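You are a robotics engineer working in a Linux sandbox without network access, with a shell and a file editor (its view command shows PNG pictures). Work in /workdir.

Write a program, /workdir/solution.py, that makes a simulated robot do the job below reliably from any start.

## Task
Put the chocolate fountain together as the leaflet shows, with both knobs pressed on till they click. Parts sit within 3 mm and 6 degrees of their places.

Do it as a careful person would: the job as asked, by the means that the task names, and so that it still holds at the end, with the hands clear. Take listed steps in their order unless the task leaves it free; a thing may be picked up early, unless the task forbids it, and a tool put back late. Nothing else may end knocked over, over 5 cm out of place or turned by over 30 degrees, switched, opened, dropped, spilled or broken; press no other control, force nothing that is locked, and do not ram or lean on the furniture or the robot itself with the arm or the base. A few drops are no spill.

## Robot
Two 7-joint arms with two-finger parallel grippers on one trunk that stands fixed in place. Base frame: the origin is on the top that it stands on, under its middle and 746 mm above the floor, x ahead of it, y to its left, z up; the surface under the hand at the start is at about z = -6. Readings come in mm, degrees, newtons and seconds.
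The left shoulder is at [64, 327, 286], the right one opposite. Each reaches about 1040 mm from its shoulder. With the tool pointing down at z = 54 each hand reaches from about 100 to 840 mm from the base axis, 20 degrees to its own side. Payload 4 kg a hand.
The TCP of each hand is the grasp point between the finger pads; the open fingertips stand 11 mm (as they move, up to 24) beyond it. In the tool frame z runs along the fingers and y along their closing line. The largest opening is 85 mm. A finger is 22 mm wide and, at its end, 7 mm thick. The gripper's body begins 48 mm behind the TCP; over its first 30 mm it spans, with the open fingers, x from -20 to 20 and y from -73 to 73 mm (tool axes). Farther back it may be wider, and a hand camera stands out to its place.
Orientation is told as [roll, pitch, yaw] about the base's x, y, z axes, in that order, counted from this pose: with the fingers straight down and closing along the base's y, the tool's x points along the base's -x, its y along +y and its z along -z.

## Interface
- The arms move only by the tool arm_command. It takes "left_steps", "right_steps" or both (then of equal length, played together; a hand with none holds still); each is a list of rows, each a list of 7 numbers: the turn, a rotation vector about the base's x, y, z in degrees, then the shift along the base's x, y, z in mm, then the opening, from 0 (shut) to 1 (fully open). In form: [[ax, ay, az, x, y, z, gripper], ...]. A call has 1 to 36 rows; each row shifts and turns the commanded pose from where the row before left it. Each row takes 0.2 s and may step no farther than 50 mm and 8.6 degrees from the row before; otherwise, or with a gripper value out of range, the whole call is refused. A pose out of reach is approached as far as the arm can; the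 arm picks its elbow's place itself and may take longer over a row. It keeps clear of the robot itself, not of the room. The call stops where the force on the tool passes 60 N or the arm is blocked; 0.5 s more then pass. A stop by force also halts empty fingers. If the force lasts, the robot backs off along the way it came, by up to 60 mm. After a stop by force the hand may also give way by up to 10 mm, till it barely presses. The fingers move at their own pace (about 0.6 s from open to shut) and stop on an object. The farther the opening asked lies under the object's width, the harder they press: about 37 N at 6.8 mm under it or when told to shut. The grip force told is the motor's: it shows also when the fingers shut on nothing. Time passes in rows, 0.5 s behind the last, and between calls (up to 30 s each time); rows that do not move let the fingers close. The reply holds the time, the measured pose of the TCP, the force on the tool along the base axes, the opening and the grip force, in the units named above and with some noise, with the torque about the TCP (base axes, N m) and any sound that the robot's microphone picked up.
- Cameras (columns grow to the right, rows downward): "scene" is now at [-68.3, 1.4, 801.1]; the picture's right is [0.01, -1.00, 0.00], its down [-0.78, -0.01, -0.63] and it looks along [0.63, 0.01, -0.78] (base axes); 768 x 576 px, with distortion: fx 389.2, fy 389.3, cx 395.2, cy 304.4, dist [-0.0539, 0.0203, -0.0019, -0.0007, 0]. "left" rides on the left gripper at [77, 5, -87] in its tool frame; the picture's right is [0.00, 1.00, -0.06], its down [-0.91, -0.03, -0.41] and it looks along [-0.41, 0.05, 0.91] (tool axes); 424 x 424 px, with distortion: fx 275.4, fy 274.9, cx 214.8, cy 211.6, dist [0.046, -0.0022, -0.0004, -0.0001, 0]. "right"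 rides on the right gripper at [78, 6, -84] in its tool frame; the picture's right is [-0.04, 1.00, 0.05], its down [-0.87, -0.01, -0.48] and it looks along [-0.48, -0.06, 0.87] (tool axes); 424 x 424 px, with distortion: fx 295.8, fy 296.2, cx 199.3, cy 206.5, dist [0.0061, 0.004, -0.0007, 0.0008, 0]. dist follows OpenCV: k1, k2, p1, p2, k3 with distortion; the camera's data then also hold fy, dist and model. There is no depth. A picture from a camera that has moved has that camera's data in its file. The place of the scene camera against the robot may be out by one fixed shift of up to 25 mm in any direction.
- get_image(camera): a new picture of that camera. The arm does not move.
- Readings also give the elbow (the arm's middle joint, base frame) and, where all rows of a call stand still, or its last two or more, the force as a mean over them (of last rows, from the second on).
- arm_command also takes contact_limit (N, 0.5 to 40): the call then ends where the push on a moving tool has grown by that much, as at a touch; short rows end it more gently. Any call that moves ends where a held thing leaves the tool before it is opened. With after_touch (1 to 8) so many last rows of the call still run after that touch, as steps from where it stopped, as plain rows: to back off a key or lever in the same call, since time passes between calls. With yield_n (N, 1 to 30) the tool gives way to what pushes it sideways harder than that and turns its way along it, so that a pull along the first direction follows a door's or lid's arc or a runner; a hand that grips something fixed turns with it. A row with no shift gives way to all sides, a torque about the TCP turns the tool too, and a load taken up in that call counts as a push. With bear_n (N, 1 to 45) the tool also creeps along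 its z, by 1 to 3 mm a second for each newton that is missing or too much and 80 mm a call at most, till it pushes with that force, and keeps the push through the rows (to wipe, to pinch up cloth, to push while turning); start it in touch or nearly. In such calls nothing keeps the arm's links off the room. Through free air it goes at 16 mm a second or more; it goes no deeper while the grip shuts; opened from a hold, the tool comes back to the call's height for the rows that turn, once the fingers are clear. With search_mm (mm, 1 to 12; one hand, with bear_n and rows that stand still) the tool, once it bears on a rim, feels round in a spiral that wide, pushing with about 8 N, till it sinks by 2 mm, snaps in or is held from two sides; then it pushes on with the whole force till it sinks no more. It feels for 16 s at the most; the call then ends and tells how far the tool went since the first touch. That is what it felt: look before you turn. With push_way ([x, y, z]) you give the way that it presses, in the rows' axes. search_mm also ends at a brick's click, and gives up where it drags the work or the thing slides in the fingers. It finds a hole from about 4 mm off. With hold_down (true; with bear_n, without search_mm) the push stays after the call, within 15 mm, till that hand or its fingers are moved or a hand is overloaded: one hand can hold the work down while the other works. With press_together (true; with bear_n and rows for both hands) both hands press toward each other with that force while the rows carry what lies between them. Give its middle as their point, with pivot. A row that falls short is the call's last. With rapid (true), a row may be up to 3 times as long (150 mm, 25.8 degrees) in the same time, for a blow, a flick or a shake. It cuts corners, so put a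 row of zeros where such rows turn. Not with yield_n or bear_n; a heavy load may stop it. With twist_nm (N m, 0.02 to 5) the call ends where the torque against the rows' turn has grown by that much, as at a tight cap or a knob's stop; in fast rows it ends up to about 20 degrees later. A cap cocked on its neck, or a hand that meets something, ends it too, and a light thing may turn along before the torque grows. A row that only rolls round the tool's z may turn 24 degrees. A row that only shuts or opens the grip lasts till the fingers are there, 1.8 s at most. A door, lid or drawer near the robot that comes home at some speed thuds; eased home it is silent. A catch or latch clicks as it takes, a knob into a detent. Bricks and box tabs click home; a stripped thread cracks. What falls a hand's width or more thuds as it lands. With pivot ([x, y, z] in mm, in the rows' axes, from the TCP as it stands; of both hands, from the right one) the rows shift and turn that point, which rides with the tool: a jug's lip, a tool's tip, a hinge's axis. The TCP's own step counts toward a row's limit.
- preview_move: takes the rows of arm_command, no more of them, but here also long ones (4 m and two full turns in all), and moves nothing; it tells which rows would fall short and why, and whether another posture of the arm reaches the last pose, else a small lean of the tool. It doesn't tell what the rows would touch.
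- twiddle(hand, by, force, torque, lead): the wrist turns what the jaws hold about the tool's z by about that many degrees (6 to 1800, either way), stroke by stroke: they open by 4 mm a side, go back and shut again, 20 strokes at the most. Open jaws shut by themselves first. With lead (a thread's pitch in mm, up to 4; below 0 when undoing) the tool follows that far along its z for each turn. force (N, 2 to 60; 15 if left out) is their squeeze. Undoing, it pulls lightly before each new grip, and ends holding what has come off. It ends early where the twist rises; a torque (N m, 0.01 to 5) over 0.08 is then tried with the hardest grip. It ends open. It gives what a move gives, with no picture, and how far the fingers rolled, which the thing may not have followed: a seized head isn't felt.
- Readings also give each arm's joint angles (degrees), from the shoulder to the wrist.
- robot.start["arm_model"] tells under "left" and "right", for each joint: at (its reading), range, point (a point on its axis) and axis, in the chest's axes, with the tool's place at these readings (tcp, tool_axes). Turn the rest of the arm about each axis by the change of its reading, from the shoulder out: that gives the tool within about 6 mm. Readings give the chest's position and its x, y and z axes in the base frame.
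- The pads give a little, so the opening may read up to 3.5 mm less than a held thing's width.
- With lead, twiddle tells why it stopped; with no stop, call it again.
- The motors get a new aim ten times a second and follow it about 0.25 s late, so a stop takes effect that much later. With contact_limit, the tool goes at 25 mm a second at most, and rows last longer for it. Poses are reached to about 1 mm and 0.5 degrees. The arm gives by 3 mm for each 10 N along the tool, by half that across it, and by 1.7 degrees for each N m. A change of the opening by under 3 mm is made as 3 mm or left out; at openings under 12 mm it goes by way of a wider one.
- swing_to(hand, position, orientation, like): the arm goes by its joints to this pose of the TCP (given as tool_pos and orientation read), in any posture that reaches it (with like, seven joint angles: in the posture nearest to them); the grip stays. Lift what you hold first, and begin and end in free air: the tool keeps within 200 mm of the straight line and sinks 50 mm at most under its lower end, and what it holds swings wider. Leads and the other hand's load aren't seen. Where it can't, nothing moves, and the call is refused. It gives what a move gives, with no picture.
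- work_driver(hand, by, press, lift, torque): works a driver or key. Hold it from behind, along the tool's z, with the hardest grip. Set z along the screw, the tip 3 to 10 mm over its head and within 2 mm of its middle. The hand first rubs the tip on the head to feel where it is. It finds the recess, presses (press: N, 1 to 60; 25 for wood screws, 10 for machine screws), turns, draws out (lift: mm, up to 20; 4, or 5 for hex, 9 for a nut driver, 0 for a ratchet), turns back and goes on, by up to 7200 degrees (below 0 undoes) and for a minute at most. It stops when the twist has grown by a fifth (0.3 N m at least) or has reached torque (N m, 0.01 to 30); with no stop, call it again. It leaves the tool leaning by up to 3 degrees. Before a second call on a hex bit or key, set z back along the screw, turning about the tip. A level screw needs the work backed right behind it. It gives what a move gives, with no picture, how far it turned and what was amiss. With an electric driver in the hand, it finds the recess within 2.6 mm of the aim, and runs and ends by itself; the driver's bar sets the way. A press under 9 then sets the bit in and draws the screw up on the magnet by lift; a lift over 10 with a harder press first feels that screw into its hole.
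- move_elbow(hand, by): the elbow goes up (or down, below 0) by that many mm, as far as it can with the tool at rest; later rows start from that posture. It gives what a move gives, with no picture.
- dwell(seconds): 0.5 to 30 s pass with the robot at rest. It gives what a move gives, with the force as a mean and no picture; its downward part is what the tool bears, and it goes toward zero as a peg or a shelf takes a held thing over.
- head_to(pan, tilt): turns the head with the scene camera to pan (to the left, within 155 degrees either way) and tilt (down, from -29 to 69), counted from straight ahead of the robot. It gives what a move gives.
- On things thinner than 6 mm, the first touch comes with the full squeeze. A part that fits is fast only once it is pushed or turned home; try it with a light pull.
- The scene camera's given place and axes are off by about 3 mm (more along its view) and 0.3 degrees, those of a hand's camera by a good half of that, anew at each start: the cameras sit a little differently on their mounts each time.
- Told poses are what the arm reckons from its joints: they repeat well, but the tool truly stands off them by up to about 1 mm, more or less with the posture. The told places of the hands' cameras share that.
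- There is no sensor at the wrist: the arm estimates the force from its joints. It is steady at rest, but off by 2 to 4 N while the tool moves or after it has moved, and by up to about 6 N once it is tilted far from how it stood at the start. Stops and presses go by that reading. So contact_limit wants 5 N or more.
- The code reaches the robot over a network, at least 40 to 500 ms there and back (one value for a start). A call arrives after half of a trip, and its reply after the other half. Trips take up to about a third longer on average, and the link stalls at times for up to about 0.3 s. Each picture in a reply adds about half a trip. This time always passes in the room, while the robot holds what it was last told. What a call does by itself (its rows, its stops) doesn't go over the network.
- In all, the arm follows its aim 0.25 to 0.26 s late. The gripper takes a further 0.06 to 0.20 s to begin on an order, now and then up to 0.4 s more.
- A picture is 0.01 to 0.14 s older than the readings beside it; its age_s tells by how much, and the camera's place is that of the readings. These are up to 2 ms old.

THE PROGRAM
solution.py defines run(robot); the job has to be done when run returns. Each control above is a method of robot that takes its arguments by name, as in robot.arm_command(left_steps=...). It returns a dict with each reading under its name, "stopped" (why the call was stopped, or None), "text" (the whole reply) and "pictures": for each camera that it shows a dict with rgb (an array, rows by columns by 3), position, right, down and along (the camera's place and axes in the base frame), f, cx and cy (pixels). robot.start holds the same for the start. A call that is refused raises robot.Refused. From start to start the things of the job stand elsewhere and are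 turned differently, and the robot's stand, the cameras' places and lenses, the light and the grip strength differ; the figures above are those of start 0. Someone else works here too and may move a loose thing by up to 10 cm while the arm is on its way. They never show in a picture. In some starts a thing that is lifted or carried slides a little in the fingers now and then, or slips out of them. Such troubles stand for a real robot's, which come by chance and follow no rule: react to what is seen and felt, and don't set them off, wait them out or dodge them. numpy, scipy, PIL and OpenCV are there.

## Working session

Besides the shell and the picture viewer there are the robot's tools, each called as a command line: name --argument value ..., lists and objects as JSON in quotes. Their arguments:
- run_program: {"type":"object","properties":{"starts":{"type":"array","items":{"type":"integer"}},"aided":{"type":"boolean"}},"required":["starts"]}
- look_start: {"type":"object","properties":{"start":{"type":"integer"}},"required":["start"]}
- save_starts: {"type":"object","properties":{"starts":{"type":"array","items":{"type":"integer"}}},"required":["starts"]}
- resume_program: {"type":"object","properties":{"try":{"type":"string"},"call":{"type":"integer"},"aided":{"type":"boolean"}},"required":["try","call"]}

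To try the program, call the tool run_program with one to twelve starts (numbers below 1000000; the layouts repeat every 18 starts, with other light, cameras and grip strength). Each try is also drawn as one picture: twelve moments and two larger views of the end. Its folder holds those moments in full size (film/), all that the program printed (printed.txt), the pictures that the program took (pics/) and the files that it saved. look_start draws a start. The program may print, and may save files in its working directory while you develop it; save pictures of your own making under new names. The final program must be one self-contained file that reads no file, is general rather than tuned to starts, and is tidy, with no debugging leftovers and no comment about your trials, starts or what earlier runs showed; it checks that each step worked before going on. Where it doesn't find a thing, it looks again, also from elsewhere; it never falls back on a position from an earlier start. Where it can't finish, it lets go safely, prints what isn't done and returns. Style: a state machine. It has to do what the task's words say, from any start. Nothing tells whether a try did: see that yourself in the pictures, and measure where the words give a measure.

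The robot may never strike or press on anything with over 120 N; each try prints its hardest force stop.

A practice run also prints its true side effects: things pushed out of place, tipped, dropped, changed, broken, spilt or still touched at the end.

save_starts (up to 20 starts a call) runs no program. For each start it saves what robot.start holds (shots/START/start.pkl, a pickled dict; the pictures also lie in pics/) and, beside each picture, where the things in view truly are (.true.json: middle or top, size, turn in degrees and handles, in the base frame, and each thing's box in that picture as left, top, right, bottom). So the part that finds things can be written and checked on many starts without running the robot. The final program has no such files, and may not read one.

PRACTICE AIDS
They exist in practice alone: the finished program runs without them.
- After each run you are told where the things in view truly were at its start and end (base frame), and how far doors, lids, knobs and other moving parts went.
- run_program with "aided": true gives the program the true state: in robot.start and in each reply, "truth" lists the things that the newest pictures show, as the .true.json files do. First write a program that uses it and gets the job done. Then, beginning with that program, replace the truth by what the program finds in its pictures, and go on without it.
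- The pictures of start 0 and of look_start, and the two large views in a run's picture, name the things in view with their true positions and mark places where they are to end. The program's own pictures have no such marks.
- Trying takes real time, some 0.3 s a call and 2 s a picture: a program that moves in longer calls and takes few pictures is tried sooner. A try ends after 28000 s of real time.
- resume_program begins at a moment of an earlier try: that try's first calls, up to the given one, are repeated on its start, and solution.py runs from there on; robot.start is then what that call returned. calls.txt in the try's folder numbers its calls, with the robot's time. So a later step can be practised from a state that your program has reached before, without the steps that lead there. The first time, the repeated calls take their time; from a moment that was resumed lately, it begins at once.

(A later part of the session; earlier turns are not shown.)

```bash
cd /workdir && cat src/a_head.py src/b_geom.py src/c_model.py
```

```text
"""Puts the chocolate fountain together, step by step as its leaflet shows.

The job is a state machine (class Job). After overview and survey, each step of the leaflet runs

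    choose -> reach -> grasp -> carry -> watch -> align <-> lower -> release -> verify -> (press) -> advance

A check that fails raises a Setback, which leads by recover back to choose, and to search and inspect for a part that
is lost. Too many setbacks in one step lead to let_go. The job ends with finish and report.

Lengths are in mm, angles in degrees and forces in N, all in the robot's base frame.
"""
import collections
import functools
import itertools
import re

import cv2
import numpy as np
from scipy.spatial import ConvexHull
from scipy.spatial.transform import Rotation

# ------------------------------------------------------------------ geometry

UP = np.array([0.0, 0.0, 1.0])


def unit(v):
    v = np.asarray(v, float)
    return v / np.maximum(norm(v), 1e-12)[..., None]


def norm(v):
    return np.sqrt(np.einsum("...i,...i", v, v))


def turn(rotvec):
    """Rotation matrix of a rotation vector in degrees."""
    return Rotation.from_rotvec(np.array(rotvec, float), degrees=True).as_matrix()


def rotvec_of(matrix):
    return Rotation.from_matrix(matrix).as_rotvec(degrees=True)


def angle_between(a, b):
    return np.degrees(np.arccos(np.clip(np.sum(unit(a) * unit(b), axis=-1), -1, 1)))


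def turn_onto(a, b):
    """The smallest rotation that takes direction a to direction b."""
    axis = np.cross(a, b)
    if norm(axis) < 1e-9:
        axis = np.cross(a, [0.6, 0.8, 0.0])
    return turn(unit(axis) * angle_between(a, b))


def heading(degrees):
    return np.array([np.cos(np.radians(degrees)), np.sin(np.radians(degrees)), 0.0])


def bearing(v):
    return float(np.degrees(np.arctan2(v[1], v[0])))


class Pose:
    """A rigid placement: rotation R, then shift p."""

    def __init__(self, p=(0, 0, 0), R=None):
        self.p = np.array(p, float)
        self.R = np.eye(3) if R is None else R

    def __matmul__(self, other):
        return Pose(self.R @ other.p + self.p, self.R @ other.R)

    def __call__(self, points):
        return np.asarray(points, float) @ self.R.T + self.p

    def local(self, points):
        return (np.asarray(points, float) - self.p) @ self.R

    def inverse(self):
        return Pose(-self.p @ self.R, self.R.T)

    def moved(self, shift):
        return Pose(self.p + shift, self.R)

    def turned(self, R, about):
        return Pose(R @ (self.p - about) + about, R @ self.R)

    @property
    def axis(self):
        return self.R[:, 2]


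class Revolved:
    """A solid of revolution about z, from its counter-clockwise (radius, height) profile."""

    SPINS = [np.eye(3)]

    def __init__(self, profile, scale=1.0):
        self.a = np.array(profile, float) * scale
        self.along = np.roll(self.a, -1, axis=0) - self.a
        self.length = norm(self.along)
        self.normal = self.along[:, ::-1] * [1, -1] / self.length[:, None]
        self.real = self.a[:, 0] + self.along[:, 0] / 2 > 0
        self.sharp = np.sum(self.normal * np.roll(self.normal, 1, axis=0), axis=1) < 0.88
        self.radius, self.height = self.a.max(axis=0)
        self.middle = UP * (self.height + self.a[:, 1].min()) / 2
        self.reach = norm(self.a - [0, self.middle[2]]).max()
        self.can_lie = self.height > 0.96 * self.radius
        self.reversible = np.allclose(self.a[::-1], self.a * [1, -1] + [0, self.height])

    def filled(self):
        """The solid with its hollows filled."""
        corners = np.concatenate([self.a, [(0, self.a[:, 1].min()), (0, self.height)]])
        return Revolved(corners[ConvexHull(corners).vertices])

    def slim(self):
        """The solid made so much thinner that it lies inside its own outline."""
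        return Revolved(self.a * [0.95, 1])

    def distance(self, points):
        """Signed distance of the points from the solid."""
        q = np.stack([norm(points[:, :2]), points[:, 2]], axis=1)[:, None] - self.a[self.real]
        along = self.along[self.real]
        t = np.clip(np.sum(q * along, axis=2) / self.length[self.real] ** 2, 0, 1)
        nearest = norm(q - t[..., None] * along).min(axis=1)
        spans = (q[..., 1] >= 0) != (q[..., 1] >= along[:, 1])
        outward = (q[..., 1] * along[:, 0] - q[..., 0] * along[:, 1]) * along[:, 1] > 0
        return np.where(np.sum(spans & outward, axis=1) % 2, -nearest, nearest)

    def hides(self, points, eye):
        """Which of the points the solid hides from the eye."""
        ray = unit(eye - points)
        a, along, (nr, nz) = self.a[self.real], self.along[self.real], self.normal[self.real].T
        k = nr * a[:, 0] + nz * (a[:, 1] - points[:, 2:])
        m = nz * ray[:, 2:]
        qa = nr ** 2 * np.sum(ray[:, :2] ** 2, axis=1)[:, None] - m ** 2
        qb = nr ** 2 * np.sum(ray[:, :2] * points[:, :2], axis=1)[:, None] + k * m
        qc = nr ** 2 * np.sum(points[:, :2] ** 2, axis=1)[:, None] - k ** 2
        disc = qb ** 2 - qa * qc
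        hidden = np.zeros(len(points), bool)
        for root in (np.sqrt(np.abs(disc)), -np.sqrt(np.abs(disc))):
            t = (root - qb) / np.where(np.abs(qa) < 1e-9, 1e-9, qa)
            hit = points[:, None] + t[..., None] * ray[:, None]
            r, z = norm(hit[..., :2]) - a[:, 0], hit[..., 2] - a[:, 1]
            share = (r * along[:, 0] + z * along[:, 1]) / self.length[self.real] ** 2
            on_face = (np.abs(r * nr + z * nz) < 1e-2) & (share > 0) & (share < 1)
            hidden |= np.any((disc > -1e-6) & (t > 0.3) & (t < norm(eye - points)[:, None]) & on_face, axis=1)
        return hidden

    def outline(self, eye, spacing):
        """Points and tangents of the rims and silhouettes that show from the eye."""
        rims = np.flatnonzero(self.a[:, 0] > 0)
        counts = np.maximum(10, 2 * np.pi * self.a[rims, 0] / spacing).astype(int)
        index = np.repeat(rims, counts)
        phi = np.concatenate([np.arange(n) * 2 * np.pi / n for n in counts])
        c, s, (r, z) = np.cos(phi), np.sin(phi), self.a[index].T
        sight = np.stack([eye[0] * c + eye[1] * s - r, eye[2] - z], axis=1)
        faces = [np.sum(sight * self.normal[i], axis=1) > 0 for i in (index, index - 1)]
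        keep = (faces[0] != faces[1]) | (self.sharp[index] & faces[0])
        points = [np.stack([r * c, r * s, z], axis=1)[keep]]
        tangents = [np.stack([-s, c, 0 * c], axis=1)[keep]]

        walls = np.flatnonzero(self.real & (self.normal[:, 0] > 0.05) & (self.length > spacing))
        if len(walls):
            counts = (self.length[walls] / spacing).astype(int)
            index = np.repeat(walls, counts)
            share = np.concatenate([(np.arange(n) + 0.5) / n for n in counts])
            r, z = (self.a[index] + share[:, None] * self.along[index]).T
            nr, nz = self.normal[index].T
            cosine = (nr * r + nz * (z - eye[2])) / (nr * max(norm(eye[:2]), 1e-6))
            keep = np.abs(cosine) < 1
            for side in (1, -1):
                phi = np.arctan2(eye[1], eye[0]) + side * np.arccos(np.clip(cosine, -1, 1))
                c, s = np.cos(phi), np.sin(phi)
                points.append(np.stack([r * c, r * s, z], axis=1)[keep])
                tangents.append(np.stack([-nz * c, -nz * s, nr], axis=1)[keep])
        points, tangents = np.concatenate(points), np.concatenate(tangents)
        seen = ~self.hides(points, eye)
        return points[seen], tangents[seen]

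    @functools.lru_cache(maxsize=None)
    def skin(self, spacing):
        """Points spread over the outward faces."""
        rings = [self.a[i] + self.along[i] * t
                 for i in np.flatnonzero(self.real & (self.normal[:, 0] > -0.05))
                 for t in np.arange(0, 1, min(1.0, spacing / self.length[i]))]
        return np.array([[r * np.cos(phi), r * np.sin(phi), z] for r, z in rings
                         for phi in np.linspace(0, 2 * np.pi, int(2 * np.pi * r / spacing) + 1, endpoint=False)])


class Block:
    """A box between two corners."""

    def __init__(self, low, high, scale=1.0):
        self.low, self.high = np.minimum(low, high) * scale, np.maximum(low, high) * scale
        self.middle = (self.low + self.high) / 2
        self.reach = norm(self.high - self.middle)

    def distance(self, points):
        beyond = np.abs(points - self.middle) - (self.high - self.middle)
        return norm(np.maximum(beyond, 0)) + np.minimum(beyond.max(axis=-1), 0)

    def hides(self, points, eye):
        ray = eye - points + 1e-9
        first, second = (self.low - points) / ray, (self.high - points) / ray
        enter, leave = np.minimum(first, second).max(axis=1), np.maximum(first, second).min(axis=1)
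        return (enter < leave) & (leave > 0.004) & (enter < 1)

    def outline(self, eye, spacing):
        corners = np.array(list(itertools.product(*zip(self.low, self.high))))
        edges = [pair for pair in itertools.combinations(corners, 2) if np.sum(pair[0] != pair[1]) == 1]
        points, tangents = Wire(edges).outline(eye, spacing)
        seen = ~self.hides(points, eye)
        return points[seen], tangents[seen]


class Wire:
    """Edges given as polylines."""

    def __init__(self, lines, scale=1.0):
        lines = [np.array(line, float) * scale for line in lines]
        self.start = np.concatenate([line[:-1] for line in lines])
        self.step = np.concatenate([np.diff(line, axis=0) for line in lines])
        self.middle = self.start.mean(axis=0)
        self.reach = norm(self.start - self.middle).max()

    def outline(self, eye, spacing):
        ends = np.cumsum(norm(self.step))
        at = np.arange(spacing / 2, ends[-1], spacing)
        i = np.searchsorted(ends, at)
        tangents = unit(self.step[i])
        return self.start[i] + self.step[i] - tangents * (ends[i] - at)[:, None], tangents


class Body:
    """A shape at a pose."""

    def __init__(self, shape, pose):
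        self.shape, self.pose = shape, pose

    @property
    def middle(self):
        return self.pose(self.shape.middle)

    def reversed(self):
        return Body(self.shape, self.pose.turned(turn(180 * self.pose.R[:, 0]), self.middle))

    def distance(self, points, cap=40.0):
        """Signed distances of the points, exact below the cap."""
        result = np.maximum(norm(points - self.middle) - self.shape.reach, cap)
        near = result <= cap
        if near.any():
            result[near] = self.shape.distance(self.pose.local(points[near]))
        return result

    def hides(self, points, eye):
        ray, offset = unit(points - eye), self.middle - eye
        hidden = offset @ offset - (ray @ offset) ** 2 < self.shape.reach ** 2
        if hidden.any():
            hidden[hidden] = self.shape.hides(self.pose.local(points[hidden]), self.pose.local(eye))
        return hidden


def as_balls(points, radius=0.0):
    return np.concatenate([points, np.full(points.shape[:-1] + (1,), radius)], axis=-1)


def gaps(balls, bodies):
    """For each set of balls, its least distance from the bodies."""
    flat = balls.reshape(-1, 4)
    least = np.full(len(flat), 60.0)
    for body in bodies:
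        least = np.minimum(least, body.distance(flat[:, :3], flat[:, 3] + 40) - flat[:, 3])
    return least.reshape(balls.shape[:-1]).min(axis=-1)


# ------------------------------------------------------------------- shapes
# Shapes at full size; their common scale is measured in the survey. The fountain's frame has its
# origin under the bowl's middle, with y toward the knob panel.

SCALES = (0.9, 0.93, 0.96, 0.99, 1.02)
BOWL = [(0, 0), (83.2, 0), (77.6, 51.8), (68, 52), (68, 56.5), (103.1, 85.5), (99.9, 88.2), (66.1, 59.8),
        (15.5, 59.8), (15.5, 75), (4, 75), (4, 91), (0, 91)]
PANEL = ((-65, 50, 0), (65, 180, 40))
DISCS = [(-29.7, 140, 40.2), (29.7, 140, 40.2)]
DISC_RADIUS = 17.7
SHAFT = [(0, 0), (2.6, 0), (2.6, 10.3), (0, 10.3)]
BOARD = ((-130, -410, -14), (170, 430, 0))
TABLE = ((-620, -650), (280, 670))


def circle(centre, radius):
    return [np.add(centre, radius * heading(a)) for a in range(0, 361, 10)]


def tier_profile(radius, knee):
    return [(radius - 2, 0), (radius, 0), knee, (23, 23.4), (23, 38), (15.7, 38), (15.7, 20), (21, 20),
            (knee[0] - 2, knee[1] - 2)]


class Auger(Revolved):
    """Its envelope is what may be touched; hub, shaft and coil are what is seen."""

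    ENVELOPE = [(0, 0), (10.3, 0), (10.3, 153), (5.2, 153), (5.2, 158), (0, 158)]
    CORE = [(0, 0), (10.3, 0), (10.3, 18.5), (5.1, 18.5), (5.1, 158), (0, 158)]
    COIL_SPAN, COIL_RADIUS, PITCH, WIRE = (25, 153), 7.5, 14.5, 2.9
    SPINS = [turn(UP * spin) for spin in range(0, 360, 90)]

    def __init__(self, scale):
        super().__init__(self.ENVELOPE, scale)
        self.core = Revolved(self.CORE, scale)
        z = np.arange(*self.COIL_SPAN, self.PITCH / 16)
        phi = 2 * np.pi * z / self.PITCH
        self.coil = np.stack([self.COIL_RADIUS * np.cos(phi), self.COIL_RADIUS * np.sin(phi), z], axis=1) * scale
        self.wire, self.pitch = self.WIRE * scale, self.PITCH * scale

    def outline(self, eye, spacing):
        points, tangents = self.core.outline(eye, spacing)
        stride = max(1, int(round(spacing / 2.5)))
        coil, way = self.coil[::stride], unit(np.gradient(self.coil, axis=0))[::stride]
        side = self.wire * unit(np.cross(way, eye - coil))
        points, tangents = np.concatenate([points, coil + side, coil - side]), np.concatenate([tangents, way, way])
        offset = self.coil - points[:, None]
        ahead = np.einsum("ijk,ik->ij", offset, unit(eye - points))
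        behind_coil = (ahead > self.wire) & (np.sum(offset ** 2, axis=2) - ahead ** 2 < 0.9 * self.wire ** 2)
        seen = ~behind_coil.any(axis=1) & ~self.core.hides(points, eye)
        return points[seen], tangents[seen]


class Knob(Revolved):
    """Its two ends look alike but for the dark hole in the lower one."""

    def __init__(self, scale):
        super().__init__([(0, 0), (13.4, 0), (13.4, 16), (13, 17.1), (12.1, 17.8), (0, 17.9)], scale)


def part_shapes(scale):
    profiles = {
        "large tier": tier_profile(68, (54.9, 13)),
        "medium tier": tier_profile(54, (44.2, 14)),
        "small tier": tier_profile(40, (34.5, 15)),
        "tube": [(17, 0), (20.5, 0), (20.5, 36), (15.2, 36), (15.2, 62), (11.7, 62), (11.7, 11), (17, 11)],
        "crown": [(16.3, 0), (20.2, 0), (20.2, 15), (27, 26.5), (23.7, 26.6), (16.3, 15)],
        "seal ring": [(16, 0), (23, 0), (23, 6.5), (16, 6.5)],
    }
    return {**{kind: Revolved(profile, scale) for kind, profile in profiles.items()},
            "heat knob": Knob(scale), "motor knob": Knob(scale), "auger": Auger(scale)}


# Bounds on a part's colour against the board's: logarithms of red over green, and of green over blue.
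TINTS = {"seal ring": ((0.18, -1), (9, 9)), "heat knob": ((0.18, -1), (9, 9)),
         "motor knob": ((-9, -9), (0.02, -0.04)), "crown": ((-9, 0.15), (0.4, 9))}
STEEL_TINT = ((-9, -9), (0.18, 0.4))


def least_mark(kind, expected=False):
    """How well the pictures must bear a part out; less is asked where it is expected."""
    if expected:
        return 0.22 if kind == "auger" else 0.27
    return {"auger": 0.27, "seal ring": 0.3, "heat knob": 0.38, "tube": 0.38, "large tier": 0.48,
            "medium tier": 0.44}.get(kind, 0.42)


# The leaflet's stand, from the middle of its foot plate, with x the way it faces.
LEAFLET_EDGES = [[(-58.5, -217, 273), (-58.5, 217, 273)],
                 [(30, -218, 2), (-100, -218, 2), (-100, 218, 2), (30, 218, 2)]]


def leaflet_bodies(pose, scale):
    sheet = pose @ Pose(np.array([99, 0, 0]) * scale, turn([0, -30, 0]))
    return [Body(Block((-4, -222, 0), (3, 222, 319), scale), sheet),
            Body(Block((-110, -150, 0), (0, 150, 270), scale), sheet),
            Body(Block((-100, -218, 0), (99, 218, 3), scale), pose)]


def tip_reach(width):
    """How far the fingertips stand beyond the TCP at an opening."""
    return np.sqrt(57.5 ** 2 - (width / 2 - 5.5) ** 2) - 33


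def finger_blocks(width, grow=0.0):
    """Pads, finger backs and knuckles in the tool frame."""
    y, z = width / 2, tip_reach(width)
    spans = [((-11, y, z - 38), (11, y + 7, z)), ((-11, y + 5, z - 44), (11, y + 14, z - 6)),
             ((-19, y + 3, z - 60), (19, y + 33, z - 38))]
    return [Block((np.array(low) - grow) * [1, side, 1], (np.array(high) + grow) * [1, side, 1])
            for low, high in spans for side in (1, -1)]


def fill_with_balls(block, radius):
    """Rows of x, y, z and radius for balls that fill a block."""
    radius = min(radius, (block.high - block.low).min() / 2)
    spans = [np.linspace(low, high, int(np.ceil((high - low) / (1.6 * radius) - 1e-6)) + 1)
             for low, high in zip(block.low + radius, block.high - radius)]
    return [(*centre, radius) for centre in itertools.product(*spans)]


@functools.lru_cache(maxsize=None)
def hand_balls(width):
    """The gripper with its cameras and the wrist as balls in the tool frame."""
    fixed = [Block((-20, -35, -95), (20, 35, -48)), Block((-19, -72, -92), (19, 72, -52)),
             Block((-56, -20, -122), (-30, 20, -75)), Block((62, -22, -120), (104, 22, -76)),
             Block((36, -14, -128), (70, 14, -100)), Block((34, -47, -163), (90, 47, -135))]
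    balls = [ball for block in finger_blocks(width) + fixed for ball in fill_with_balls(block, 13)]
    balls += [(0, 0, z, 42) for z in (-120, -150)] + [(0, 0, z, 47) for z in range(-190, -320, -40)]
    return np.array(balls)


def tool_axes(azimuth, tilt):
    """The tool leaning from straight down toward an azimuth, with its camera on the upper side."""
    return turn(UP * azimuth) @ turn([0, -tilt, 0]) @ np.diag([1.0, -1.0, -1.0])
```

```bash
cd /workdir && cat src/f_arm.py; cat dev/offl.py; cat dev/debug.py; cat dev/ed.py; cat dev/clean.sh; cat dev/mkresume.py; ls dev
```

```text
# -------------------------------------------------------------------- moving

class Setback(Exception):
    """A step did not work out; the job recovers and tries again."""


class Refusal(Setback):
    """The robot has refused a call."""


TOLD_ZERO = np.diag([-1.0, 1.0, -1.0])
OPEN = 85.0
ROOMS = (28, 16)


def about(axis, degrees):
    """A stack of rotations about the y (1) or z (2) axis."""
    c, s = np.cos(np.radians(degrees)), np.sin(np.radians(degrees))
    i, j = (axis + 1) % 3, (axis + 2) % 3
    R = np.zeros(np.shape(degrees) + (3, 3))
    R[..., axis, axis], R[..., i, i], R[..., j, j], R[..., j, i], R[..., i, j] = 1, c, c, s, -s
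    return R


class Link:
    """The connection to the robot, with its latest readings and the sounds heard."""

    def __init__(self, robot):
        self.robot, self.readings, self.sounds = robot, dict(robot.start), []

    def call(self, control, **arguments):
        try:
            reply = getattr(self.robot, control)(**arguments)
        except self.robot.Refused as refusal:
            raise Refusal(f"{control} was refused: {refusal}") from None
        self.readings.update(reply)
        self.sounds += re.findall("snap|click|pop", str(reply.get("heard")))
        return reply


class Arm:
    """One arm: its kinematics, the room it takes up, and its moves."""

    SWIVELS = np.array([0.0, -25, 25, -50, 50, -75, 75])
    EXITS = [(25, 0), (55, 0), (110, 0), (110, 70), (170, 0), (190, 110), (225, 0), (280, 60), (330, 170),
             (0, -80), (90, -80)]
    HIGH_PLACES = [(400, 440, 420), (400, 440, 520), (560, 330, 420), (560, 180, 420), (520, 20, 420)]

    def __init__(self, link, name):
        self.link, self.name = link, name
        self.side = 1 if name == "left" else -1
        self.aim, self.opening = self.pose, OPEN
        self.load, self.least_width, self.loss = None, 0.0, None
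        self.goal, self.shunned = self.joints, []
        self.read_model(link.readings["arm_model"][name])
        picture = link.readings["pictures"].get(name) or link.call("get_image", camera=name)["pictures"][name]
        self.camera = self.pose.inverse() @ camera_pose(picture)
        self.rest, = self.easy_postures([(400, 440, 390)], [15])
        self.waypoints = list(self.easy_postures(self.HIGH_PLACES, (15, -80, 80)))

    def read_model(self, model):
        """Link lengths and joint senses, from the model turned back to its upright zero posture."""
        frame = Pose(self.link.readings["chest position"], np.array(self.link.readings["chest axes"]).T)
        points, senses = [], []
        for point, axis, angle in zip(model["point"], model["axis"], model["at"]):
            points.append(frame(point))
            senses.append(np.sign(np.sum(frame.R @ axis)))
            frame = frame @ Pose().turned(turn(-angle * unit(axis)), np.array(point))
        self.senses, self.limits = np.array(senses), np.array(model["range"])
        self.shoulder = np.array([*points[0][:2], points[1][2]])
        self.upper, self.fore = points[3][2] - points[1][2], points[5][2] - points[3][2]
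        self.offsets = points[2][1] - points[0][1], points[5][1] - points[2][1]
        self.hand = frame(model["tcp"])[2] - points[5][2]
        self.flange = frame.R @ np.array(model["tool_axes"]).T

    def reading(self, what):
        return np.array(self.link.readings[f"{self.name}_{what}"], float)

    @property
    def pose(self):
        told = Rotation.from_euler("xyz", self.reading("orientation"), degrees=True)
        return Pose(self.reading("tool_pos"), told.as_matrix() @ TOLD_ZERO)

    @property
    def joints(self):
        return self.reading("joint angles")

    @property
    def width(self):
        return float(self.reading("gripper_width"))

    @property
    def resting(self):
        return np.abs(self.joints - self.rest).max() < 8

    @property
    def held(self):
        return Body(self.load.shape, self.pose @ self.load.pose)

    def forward(self, joints):
        """Elbow, wrist, TCP and tool axes for rows of joint angles."""
        q = (joints * self.senses).T
        upper = about(2, q[0]) @ about(1, q[1])
        rolled = upper @ about(2, q[2])
        fore = rolled @ about(1, q[3])
        axes = fore @ about(2, q[4]) @ about(1, q[5]) @ about(2, q[6]) @ self.flange
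        elbow = self.shoulder + upper @ [0, self.offsets[0], self.upper]
        wrist = elbow + fore @ [0, self.offsets[1], self.fore]
        return elbow, wrist, wrist + self.hand * axes[..., 2], axes

    def postures(self, pose):
        """Joint angles for a pose, one row for each elbow swivel and wrist flip, and how awkward each is."""
        target = pose.p - self.hand * pose.axis - self.shoulder
        (a, b), c3, s3 = self.offsets, np.cos(np.radians(self.SWIVELS)), np.sin(np.radians(self.SWIVELS))
        u, v = 2 * self.upper * self.fore, 2 * a * self.fore * s3
        rest = (target @ target - a * a - b * b - 2 * a * b * c3 - self.upper ** 2 - self.fore ** 2) / np.hypot(u, v)
        q4 = np.arctan2(v, u) + np.arccos(np.clip(rest, -1, 1))
        out = self.fore * np.sin(q4)
        wx, wy, wz = out * c3 - b * s3, a + out * s3 + b * c3, self.upper + self.fore * np.cos(q4)
        level = np.sqrt(np.maximum(target[:2] @ target[:2] - wy ** 2, 0))
        q1 = np.arctan2(target[1], target[0]) - np.arctan2(wy, level)
        q2 = np.arctan2(level, target[2]) - np.arctan2(wx, wz)
        q1, q2, q4 = np.degrees([q1, q2, q4])
        fore = about(2, q1) @ about(1, q2) @ about(2, self.SWIVELS) @ about(1, q4)
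        W = fore.transpose(0, 2, 1) @ pose.R @ self.flange.T
        q5, q6, q7 = np.degrees([np.arctan2(W[:, 1, 2], W[:, 0, 2]), np.arccos(np.clip(W[:, 2, 2], -1, 1)),
                                 np.arctan2(W[:, 2, 1], -W[:, 2, 0])])
        rows = np.concatenate([np.stack([q1, q2, self.SWIVELS, q4, q5 + flip, q6 * sense, q7 + flip], axis=1)
                               for flip, sense in ((0, 1), (180, -1))])
        joints = (rows * self.senses + 180) % 360 - 180
        room = np.minimum(joints - self.limits[:, 0], self.limits[:, 1] - joints).min(axis=1)
        cost = (np.abs(joints[:, 2]) / 60 + np.abs(joints[:, 4]) / 200 + np.maximum(25 - room, 0) / 10
                + np.maximum(20 - np.abs(joints[:, 5]), 0) / 10 + np.maximum(np.abs(joints[:, 0]) - 80, 0) / 5
                + np.maximum(np.abs(joints[:, 3]) - 120, 0) / 5
                + sum(1.5 * (np.abs(joints - posture).max(axis=1) < 30) for posture in self.shunned))
        reached = np.tile((np.abs(rest) < 1) & (level > 0), 2) & (room > 7)
        return joints, np.where(reached, cost, np.inf)

    def link_balls(self, joints):
        elbow, wrist, _, _ = self.forward(joints)
        share = np.linspace(0, 1, 7)[:, None]
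        centres = np.concatenate([elbow[:, None] + 0.7 * share * (self.shoulder - elbow)[:, None],
                                  elbow[:, None] + share * (wrist - elbow)[:, None]], axis=1)
        return as_balls(centres, 54.0)

    def balls(self, joints):
        """Arm, hand and load as balls, for rows of joint angles."""
        _, _, tcp, axes = self.forward(joints)
        local = hand_balls(round(self.width))
        if self.load:
            local = np.concatenate([local, as_balls(self.load.pose(self.load.shape.skin(14)))])
        placed = np.repeat(local[None], len(joints), axis=0)
        placed[..., :3] = local[:, :3] @ axes.transpose(0, 2, 1) + tcp[:, None]
        return np.concatenate([placed, self.link_balls(joints)], axis=1)

    def hand_bodies(self, pose):
        return [Body(block, pose) for block in [Block((-22, -75, -95), (22, 75, -44)), *finger_blocks(self.width, 1.5)]]

    def bodies(self, joints):
        """The arm in a posture, as something in the way of the other arm or of a camera."""
        elbow, wrist, tcp, axes = self.forward(joints)
        pose = Pose(tcp, axes)
        ends = [self.shoulder * [1, 1, 0], self.shoulder, elbow, wrist, pose([0, 0, -120])]
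        rods = [Body(Revolved([(0, -40), (54, -40), (54, norm(b - a) + 40), (0, norm(b - a) + 40)]),
                     Pose(a, turn_onto(UP, b - a))) for a, b in zip(ends, ends[1:])]
        return [*rods, Body(Block((30, -48, -165), (105, 48, -75)), pose), *self.hand_bodies(pose)]

    def route(self, goal, obstacles, room):
        """Postures that lead to the goal with some room from the obstacles, by way of raised poses if need be.

        A stop on the way is a posture with the room asked for there, which is less at both ends.
        """
        def free(first, second):
            change = second[0] - first[0]
            joints = np.linspace(first[0], second[0], int(np.abs(change) @ [0.5, 0.5, 0.3, 0.4, 0.2, 0.25, 0.1]) + 3)
            tcp = self.forward(joints)[2]
            wanted = np.minimum(first[1] + 0.15 * norm(tcp - tcp[0]), second[1] + 0.15 * norm(tcp - tcp[-1]))
            return all(np.all(gaps(self.balls(joints[i::3]), obstacles) >= np.minimum(wanted[i::3], room))
                       for i in range(3))

        def exits(end):
            _, _, tcp, axes = self.forward(end[0])
            inward = unit((self.shoulder - tcp) * [1, 1, 0])
            yield end
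            for rise, back in self.EXITS:
                options, cost = self.postures(Pose(tcp + rise * UP + back * inward, axes))
                change = np.where(np.isfinite(cost), np.abs(options - end[0]).max(axis=1), np.inf)
                if change.min() < 70 and free(end, (options[change.argmin()], room)):
                    yield options[change.argmin()], room

        start = self.joints
        ends = list(zip([start, goal], np.minimum(gaps(self.balls(np.array([start, goal])), obstacles) - 3, room)))
        if free(*ends):
            return [goal]
        outs, ins = (list(exits(end)) for end in ends)
        for first, last in sorted(itertools.product(outs, ins),
                                  key=lambda pair: norm(pair[0][0] - start) + norm(pair[1][0] - goal)):
            if free(first, last):
                return [first[0], last[0], goal]
        for middle in sorted(self.waypoints, key=lambda joints: norm(joints - start) + norm(joints - goal)):
            first = next((stop for stop in outs if free(stop, (middle, room))), None)
            last = first and next((stop for stop in ins if free(stop, (middle, room))), None)
            if last:
                return [first[0], middle, last[0], goal]
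        return []

    def easy_postures(self, places, azimuths):
        """Postures with the hand nearly straight down, where it reaches; y and azimuth count toward the arm's side."""
        for (x, y, z), azimuth in itertools.product(places, azimuths):
            options, cost = self.postures(Pose([x, y * self.side, z], tool_axes(azimuth * self.side, 10)))
            if np.isfinite(cost.min()):
                yield options[cost.argmin()]

    def travel(self, goal, obstacles, rooms=ROOMS):
        """Goes clear of the obstacles to a posture; tells whether there was a way."""
        stops = next(filter(None, (self.route(goal, obstacles, room) for room in rooms)), [])
        self.goal = goal
        for start, end in zip([self.joints, *stops], stops):
            if np.abs(end - start).max() > 0.3:
                self.swing(start, end)
        return bool(stops)

    def swing(self, start, end):
        """Goes by the joints, in pieces short enough for each to be taken straight; by rows where that is refused."""
        _, _, tcp, axes = self.forward(np.linspace(start, end, 9))
        goal, change = Pose(tcp[-1], axes[-1]), np.abs(end - start).max()
        bulge = norm(tcp - np.linspace(tcp[0], tcp[-1], 9)).max()
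        if bulge < 90 and tcp[:, 2].min() > min(tcp[0, 2], tcp[-1, 2]) - 20 and change < 150:
            angles = Rotation.from_matrix(goal.R @ TOLD_ZERO).as_euler("xyz", degrees=True)
            try:
                return self.arrive(goal, self.link.call("swing_to", hand=self.name, position=goal.p.tolist(),
                                                        orientation=angles.tolist(), like=end.tolist())["stopped"])
            except Refusal:
                if change < 15:
                    return self.arrive(goal, not self.glide(goal))
        self.swing(start, (start + end) / 2)
        return self.swing((start + end) / 2, end)

    def arrive(self, goal, stopped):
        there = not stopped and norm(self.pose.p - goal.p) < 8
        self.aim = goal if there else self.pose
        self.check_load()
        if not there:
            raise Setback(f"the {self.name} arm was stopped on its way")

    def rows(self, steps, openings=None, **options):
        """Runs rows of turn and shift, and keeps track of the commanded pose."""
        openings = [self.opening] * len(steps) if openings is None else openings
        rows = [[*map(float, step), float(opening) / OPEN] for step, opening in zip(steps, openings)]
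        reply = self.link.call("arm_command", **{f"{self.name}_steps": rows}, **options)
        total, self.opening = np.sum(steps, axis=0), openings[-1]
        if reply["stopped"]:
            total = total * np.clip((self.pose.p - self.aim.p) @ total[3:] / max(total[3:] @ total[3:], 1e-9), 0, 1)
        self.aim = Pose(self.aim.p + total[3:], turn(total[:3]) @ self.aim.R)
        if norm(self.aim.p - self.pose.p) > 20:
            self.aim = self.pose
        self.check_load()
        return reply

    def glide(self, goal, speed=100.0, touch=None):
        """Goes straight to a pose; tells whether it got there without being stopped."""
        step = np.r_[rotvec_of(goal.R @ self.aim.R.T), goal.p - self.aim.p]
        count = int(np.clip(np.ceil(max(norm(step[:3]) / 4, norm(step[3:]) / (0.2 * speed))), 1, 36))
        return not self.rows([step / count] * count, **({"contact_limit": touch} if touch else {}))["stopped"]

    def hold(self, count, **options):
        """Runs rows that stand still; like every move, this checks that the load is still held."""
        self.rows([np.zeros(6)] * count, **options)

    def set_opening(self, width, count=1):
        widths = np.linspace(self.opening, np.clip(width, 0, OPEN), count + 1)[1:]
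        self.rows([np.zeros(6)] * (count + 1), [*widths, widths[-1]])

    def check_load(self):
        if self.load and self.width < self.least_width:
            self.load, self.loss = None, self.pose.p
            raise Setback(f"the part has left the {self.name} hand")


exec(open('/workdir/dev/lib.py').read())
VERB=[False]
def log(*a,quiet=False):
    if VERB[0]: print('   ',*[round(x,2) if isinstance(x,float) else x for x in a])
class Off:
    def __init__(s,run):
        n=run.split('start')[1]; s.start=pickle.load(open(f'/workdir/shots/{n}/start.pkl','rb'))
        s.job=j=Job(type('R',(),{'start':s.start})); s.files=sorted(glob.glob(f'/workdir/runs/{run}/pics/*.png'))[3:]
    def view(s,f):
        j=s.job; name=f[:-4].split('_')[-1]; p=json.load(open(f[:-3]+'json')); p['rgb']=cv2.imread(f)[:,:,::-1]
        bl=[]
        for a in j.arms:
            bl+=a.hand_bodies(camera_pose(p)@a.camera.inverse()) if a.name==name else a.bodies(a.rest)
        return View(p,name,j.bench.mounts,bl)
    def span(s,a,b): return [s.view(f) for f in s.files if a<=int(os.path.basename(f)[:3])<=b]
    def survey(s,stock=True):
        j=s.job; bench=j.bench; V=[s.view(f) for f in s.files[:15]]; scene=V[0]; close=V[1:4]+V[8:11]; wide=V[4:8]+V[11:15]
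        found=find_fountain([scene], grid((300, 850), (-350, 350), 5, 8), range(-90, 90, 3))
        bench.fountain, bench.board, bench.scale = found[0], *found
        rough, yaw = bench.fountain, round(bearing(bench.fountain.R[:, 0]))
        bench.leaflet=find_leaflet(scene, found[0], found[0].p[2] - 14)
        places = np.concatenate([grid((-40, 40), (-40, 40), 3, z) + rough.p * [1, 1, 0] for z in (-8, 0, 8, 16, 24)])
        found = find_fountain(close[::2], places, range(yaw - 8, yaw + 9))
        bench.fountain, bench.board, bench.scale = found[0], *found
        bench.mounts["scene"] = Pose((bench.fountain.p - rough.p) @ scene.told.R)
        views = [scene, *close, *wide]
        bench.calibrate(views, (9, 6, 4.5, 3, 2.25, 1.5))
        bench.leaflet = find_leaflet(scene, bench.fountain, bench.at(BOARD[0])[2]) or bench.leaflet
        bench.learn_tints(views)
        bench.parts = [Part(kind, shape) for kind, shape in part_shapes(bench.scale).items() for step in STEPS if step.kind == kind]
        s.places=bench.at(grid((-240, 280), (-500, 520), 3.5))
        if stock: bench.take_stock(views, s.places)
        return views


import pickle,traceback,time
np.set_printoptions(precision=2,suppress=True,linewidth=170,legacy='1.25')
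_L=[]; _REC=[]; _SNAP={}; _J=[]; _TR={}
def log(*a,quiet=False):
    _L.append(('q' if quiet else '')+'[%d] '%len(_REC)+' '.join('%.2f'%x if isinstance(x,float) else str(np.round(x,2)) if isinstance(x,tuple) else str(x) for x in a))
def _pp(p): return None if p is None else (p.p.copy(),p.R.copy())
def _snap():
    if not _J or not _J[0].bench.fountain: return
    j=_J[0]; b=j.bench
    _SNAP[len(_REC)]=dict(fountain=_pp(b.fountain),scale=b.scale,mounts={k:_pp(v) for k,v in b.mounts.items()},tints=dict(b.board_tints),
        leaflet=[(x.shape.low,x.shape.high,_pp(x.pose)) for x in b.leaflet],parts=[(p.kind,_pp(p.pose),p.seated) for p in b.parts],
        load=j.arm.load and _pp(j.arm.load.pose),arm=j.arm.name,part=j.part and b.parts.index(j.part),todo=len(j.todo),state=_J[1],shift=j.shift.copy())
class _Rec:
    def __init__(s,r): s.r=r; s.Refused=r.Refused; s.start=r.start
    def __getattr__(s,k):
        def f(**a):
            try: rep=getattr(s.r,k)(**a)
            except s.Refused as e: _REC.append((k,a,str(e))); log('REFUSED',k,str(e)); raise
            _REC.append((k,a,rep))
            if k=='get_image': _snap()
            if rep.get('heard'): log('   HEARD',rep['heard'])
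            if rep.get('stopped') and 'as much as was asked' not in rep['stopped']: log('   STOP',k,rep.get('stopped'))
            return rep
        return f
def _wrap(name):
    f=getattr(Job,name)
    def g(self):
        t=time.process_time(); _J[:]=[self,name]
        if self.link.readings['clock']>3200 or t>2400: raise RuntimeError('debug guard')
        try: r=f(self)
        except Setback as e: log('SETBACK in',name,str(e)); raise
        if name=='choose' and r==self.reach:
            p=self.plan; log('== plan',p.part.kind,p.arm.name,p.part.middle.round(),'tilt',round(angle_between(p.grip.axis,-UP)),'az',round(bearing((p.pick.pose@p.grip).R[:,1]))+90,'cost',float(p.pick.cost),float(p.cost),'cpu',time.process_time()-t,'clock',self.link.readings['clock'])
        if name in('survey','search'): log(name.upper(),self.bench.fountain.p,float(self.bench.scale*100),'cpu',time.process_time()-t,'lost',[p.kind for p in self.bench.lost()])
        if name=='report': log('REPORT',[s.kind for s in self.todo],self.link.readings['clock'])
        return r
    g.__name__=name
    setattr(Job,name,g)
_seen=False
for _n in list(vars(Job)):
    _seen|=_n=='overview'
    if _seen and callable(vars(Job)[_n]) and vars(Job)[_n].__code__.co_argcount==1: _wrap(_n)
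def run(robot):
    try: Job(_Rec(robot)).run()
    except Exception: log(traceback.format_exc()); print(_L[-1][-400:])
    open('log.txt','w').write('\n'.join(_L)+'\n')
    for k,a,r in _REC:
        for p in (r.get('pictures') or {}).values() if isinstance(r,dict) else (): p['rgb']=cv2.imencode('.png',np.asarray(p['rgb']))[1]
    pickle.dump((robot.start,_REC),open('rec.pkl','wb')); pickle.dump(_SNAP,open('snap.pkl','wb'))
def sub(f,a,b):
    f='/workdir/src/'+{'a':'a_head','b':'b_geom','c':'c_model','d':'d_view','e':'e_find','z':'e_zbench','f':'f_arm','g':'g_plan','h':'h_job'}[f]+'.py'
    s=open(f).read()
    if isinstance(a,tuple):
        assert s.count(a[0])==1,(f,a[0],s.count(a[0])); i=s.index(a[0]); k=s.index(a[1],i+1); s=s[:i]+b+s[k:]
    else:
        assert s.count(a)==1,(f,a,s.count(a)); s=s.replace(a,b)
    open(f,'w').write(s)
cd /workdir; cat src/*.py | grep -v '^\s*log(' > solution.py
python3 - <<'PY'
import ast,re,collections
s=open('solution.py').read(); t=ast.parse(s)
words=collections.Counter(re.findall(r'[A-Za-z_]\w*',s))
for n in ast.walk(t):
    if isinstance(n,(ast.FunctionDef,ast.ClassDef)) and words[n.name]<2 and not n.name.startswith('__'): print('unused def',n.name)
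    if isinstance(n,ast.Attribute) and isinstance(n.ctx,ast.Store) and not any(isinstance(m,ast.Attribute) and m.attr==n.attr and isinstance(m.ctx,ast.Load) for m in ast.walk(t)): print('unused attr',n.attr)
    if isinstance(n,ast.FunctionDef):
        st={m.id for m in ast.walk(n) if isinstance(m,ast.Name) and isinstance(m.ctx,ast.Store)}|{a.arg for a in n.args.args}
        ld={m.id for m in ast.walk(n) if isinstance(m,ast.Name) and isinstance(m.ctx,ast.Load)}
        if st-ld-{'_','self'}: print('unused local',n.name,st-ld-{'_','self'})
for n in t.body:
    if isinstance(n,ast.Assign):
        for m in ast.walk(n.targets[0]):
            if isinstance(m,ast.Name) and words[m.id]<2: print('unused const',m.id)
    if isinstance(n,(ast.Import,ast.ImportFrom)):
        for a in n.names:
            if words[a.asname or a.name]<2: print('unused import',a.name)
L=s.split('\n')
for i,l in enumerate(L,1):
    if len(l)>120: print(i,len(l),l.strip())
    if re.search(r'\blog\(|truth|debug|open\(|pickle|start \d',l) and 'np.log' not in l: print('??',i,l)
print(len(L),'lines; triple blanks',s.count('\n\n\n\n'))
PY
import sys,pickle,base64,glob
run,call=sys.argv[1],int(sys.argv[2])
S=pickle.load(open(f'/workdir/runs/{run}/snap.pkl','rb'))
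start,R=pickle.load(open(f'/workdir/runs/{run}/rec.pkl','rb'))
k=max(i for i in S if i<=call)
import numpy as np
def plain(x):
    if isinstance(x,np.ndarray): return x.tolist()
    if isinstance(x,np.generic): return x.item()
    if isinstance(x,dict): return {a:plain(b) for a,b in x.items()}
    if isinstance(x,(list,tuple)): return [plain(b) for b in x]
    return x
extra={n:plain(start[n]) for n in start if n in('arm_model','chest position','chest axes')}
src=''.join(open(f).read() for f in sorted(glob.glob('/workdir/src/*.py')))+open('/workdir/dev/debug.py').read()
src+=f'''
_S={plain(S[k])!r}
_X={extra!r}
def _P(p): return None if p is None else Pose(p[0],np.array(p[1]))
_init=Link.__init__
def _li(self,robot):
    _init(self,robot)
    for k,v in _X.items(): self.readings.setdefault(k,v)
    self.readings.setdefault('pictures',{{}})
Link.__init__=_li
def overview(self):
    b=self.bench; b.fountain=b.board=_P(_S['fountain']); b.scale=_S['scale']; b.mounts.update({{k:_P(v) for k,v in _S['mounts'].items()}})
    b.board_tints={{k:np.array(v) for k,v in _S['tints'].items()}}; b.leaflet=[Body(Block(l,h),_P(p)) for l,h,p in _S['leaflet']]
    sh=part_shapes(b.scale)
    for k,p,s in _S['parts']:
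        q=Part(k,sh[k]); q.pose=_P(p); q.seated=s; b.parts.append(q)
    self.todo=self.todo[11-_S['todo']:]; self.unseen=[]; self.arm=self.arms[_S['arm']=='right']
    held=b.parts[_S['part']]; held.pose=None; self.last_seen=self.arm.pose.p
    for a in self.arms: a.opening=a.width; a.set_opening(OPEN)
    _J[:]=[self,'overview']
    return self.choose
Job.overview=overview
'''
open('/workdir/solution.py','w').write(src)
print(k,S[k]['state'],S[k]['todo'])
basecheck.py
basemoves.py
clean.sh
collect.py
debug.py
drop.py
ed.py
events.py
exp.py
final.py
kin0.py
knobs.py
lib.py
margins.py
marks.py
mini.py
mkresume.py
offl.py
offline.py
pp.py
prof.py
rec.py
rect.py
replay.py
ring.py
ring2.py
ringonly.py
searches.py
sheet.py
strict.py
sum.sh
table.py
touches.py
```

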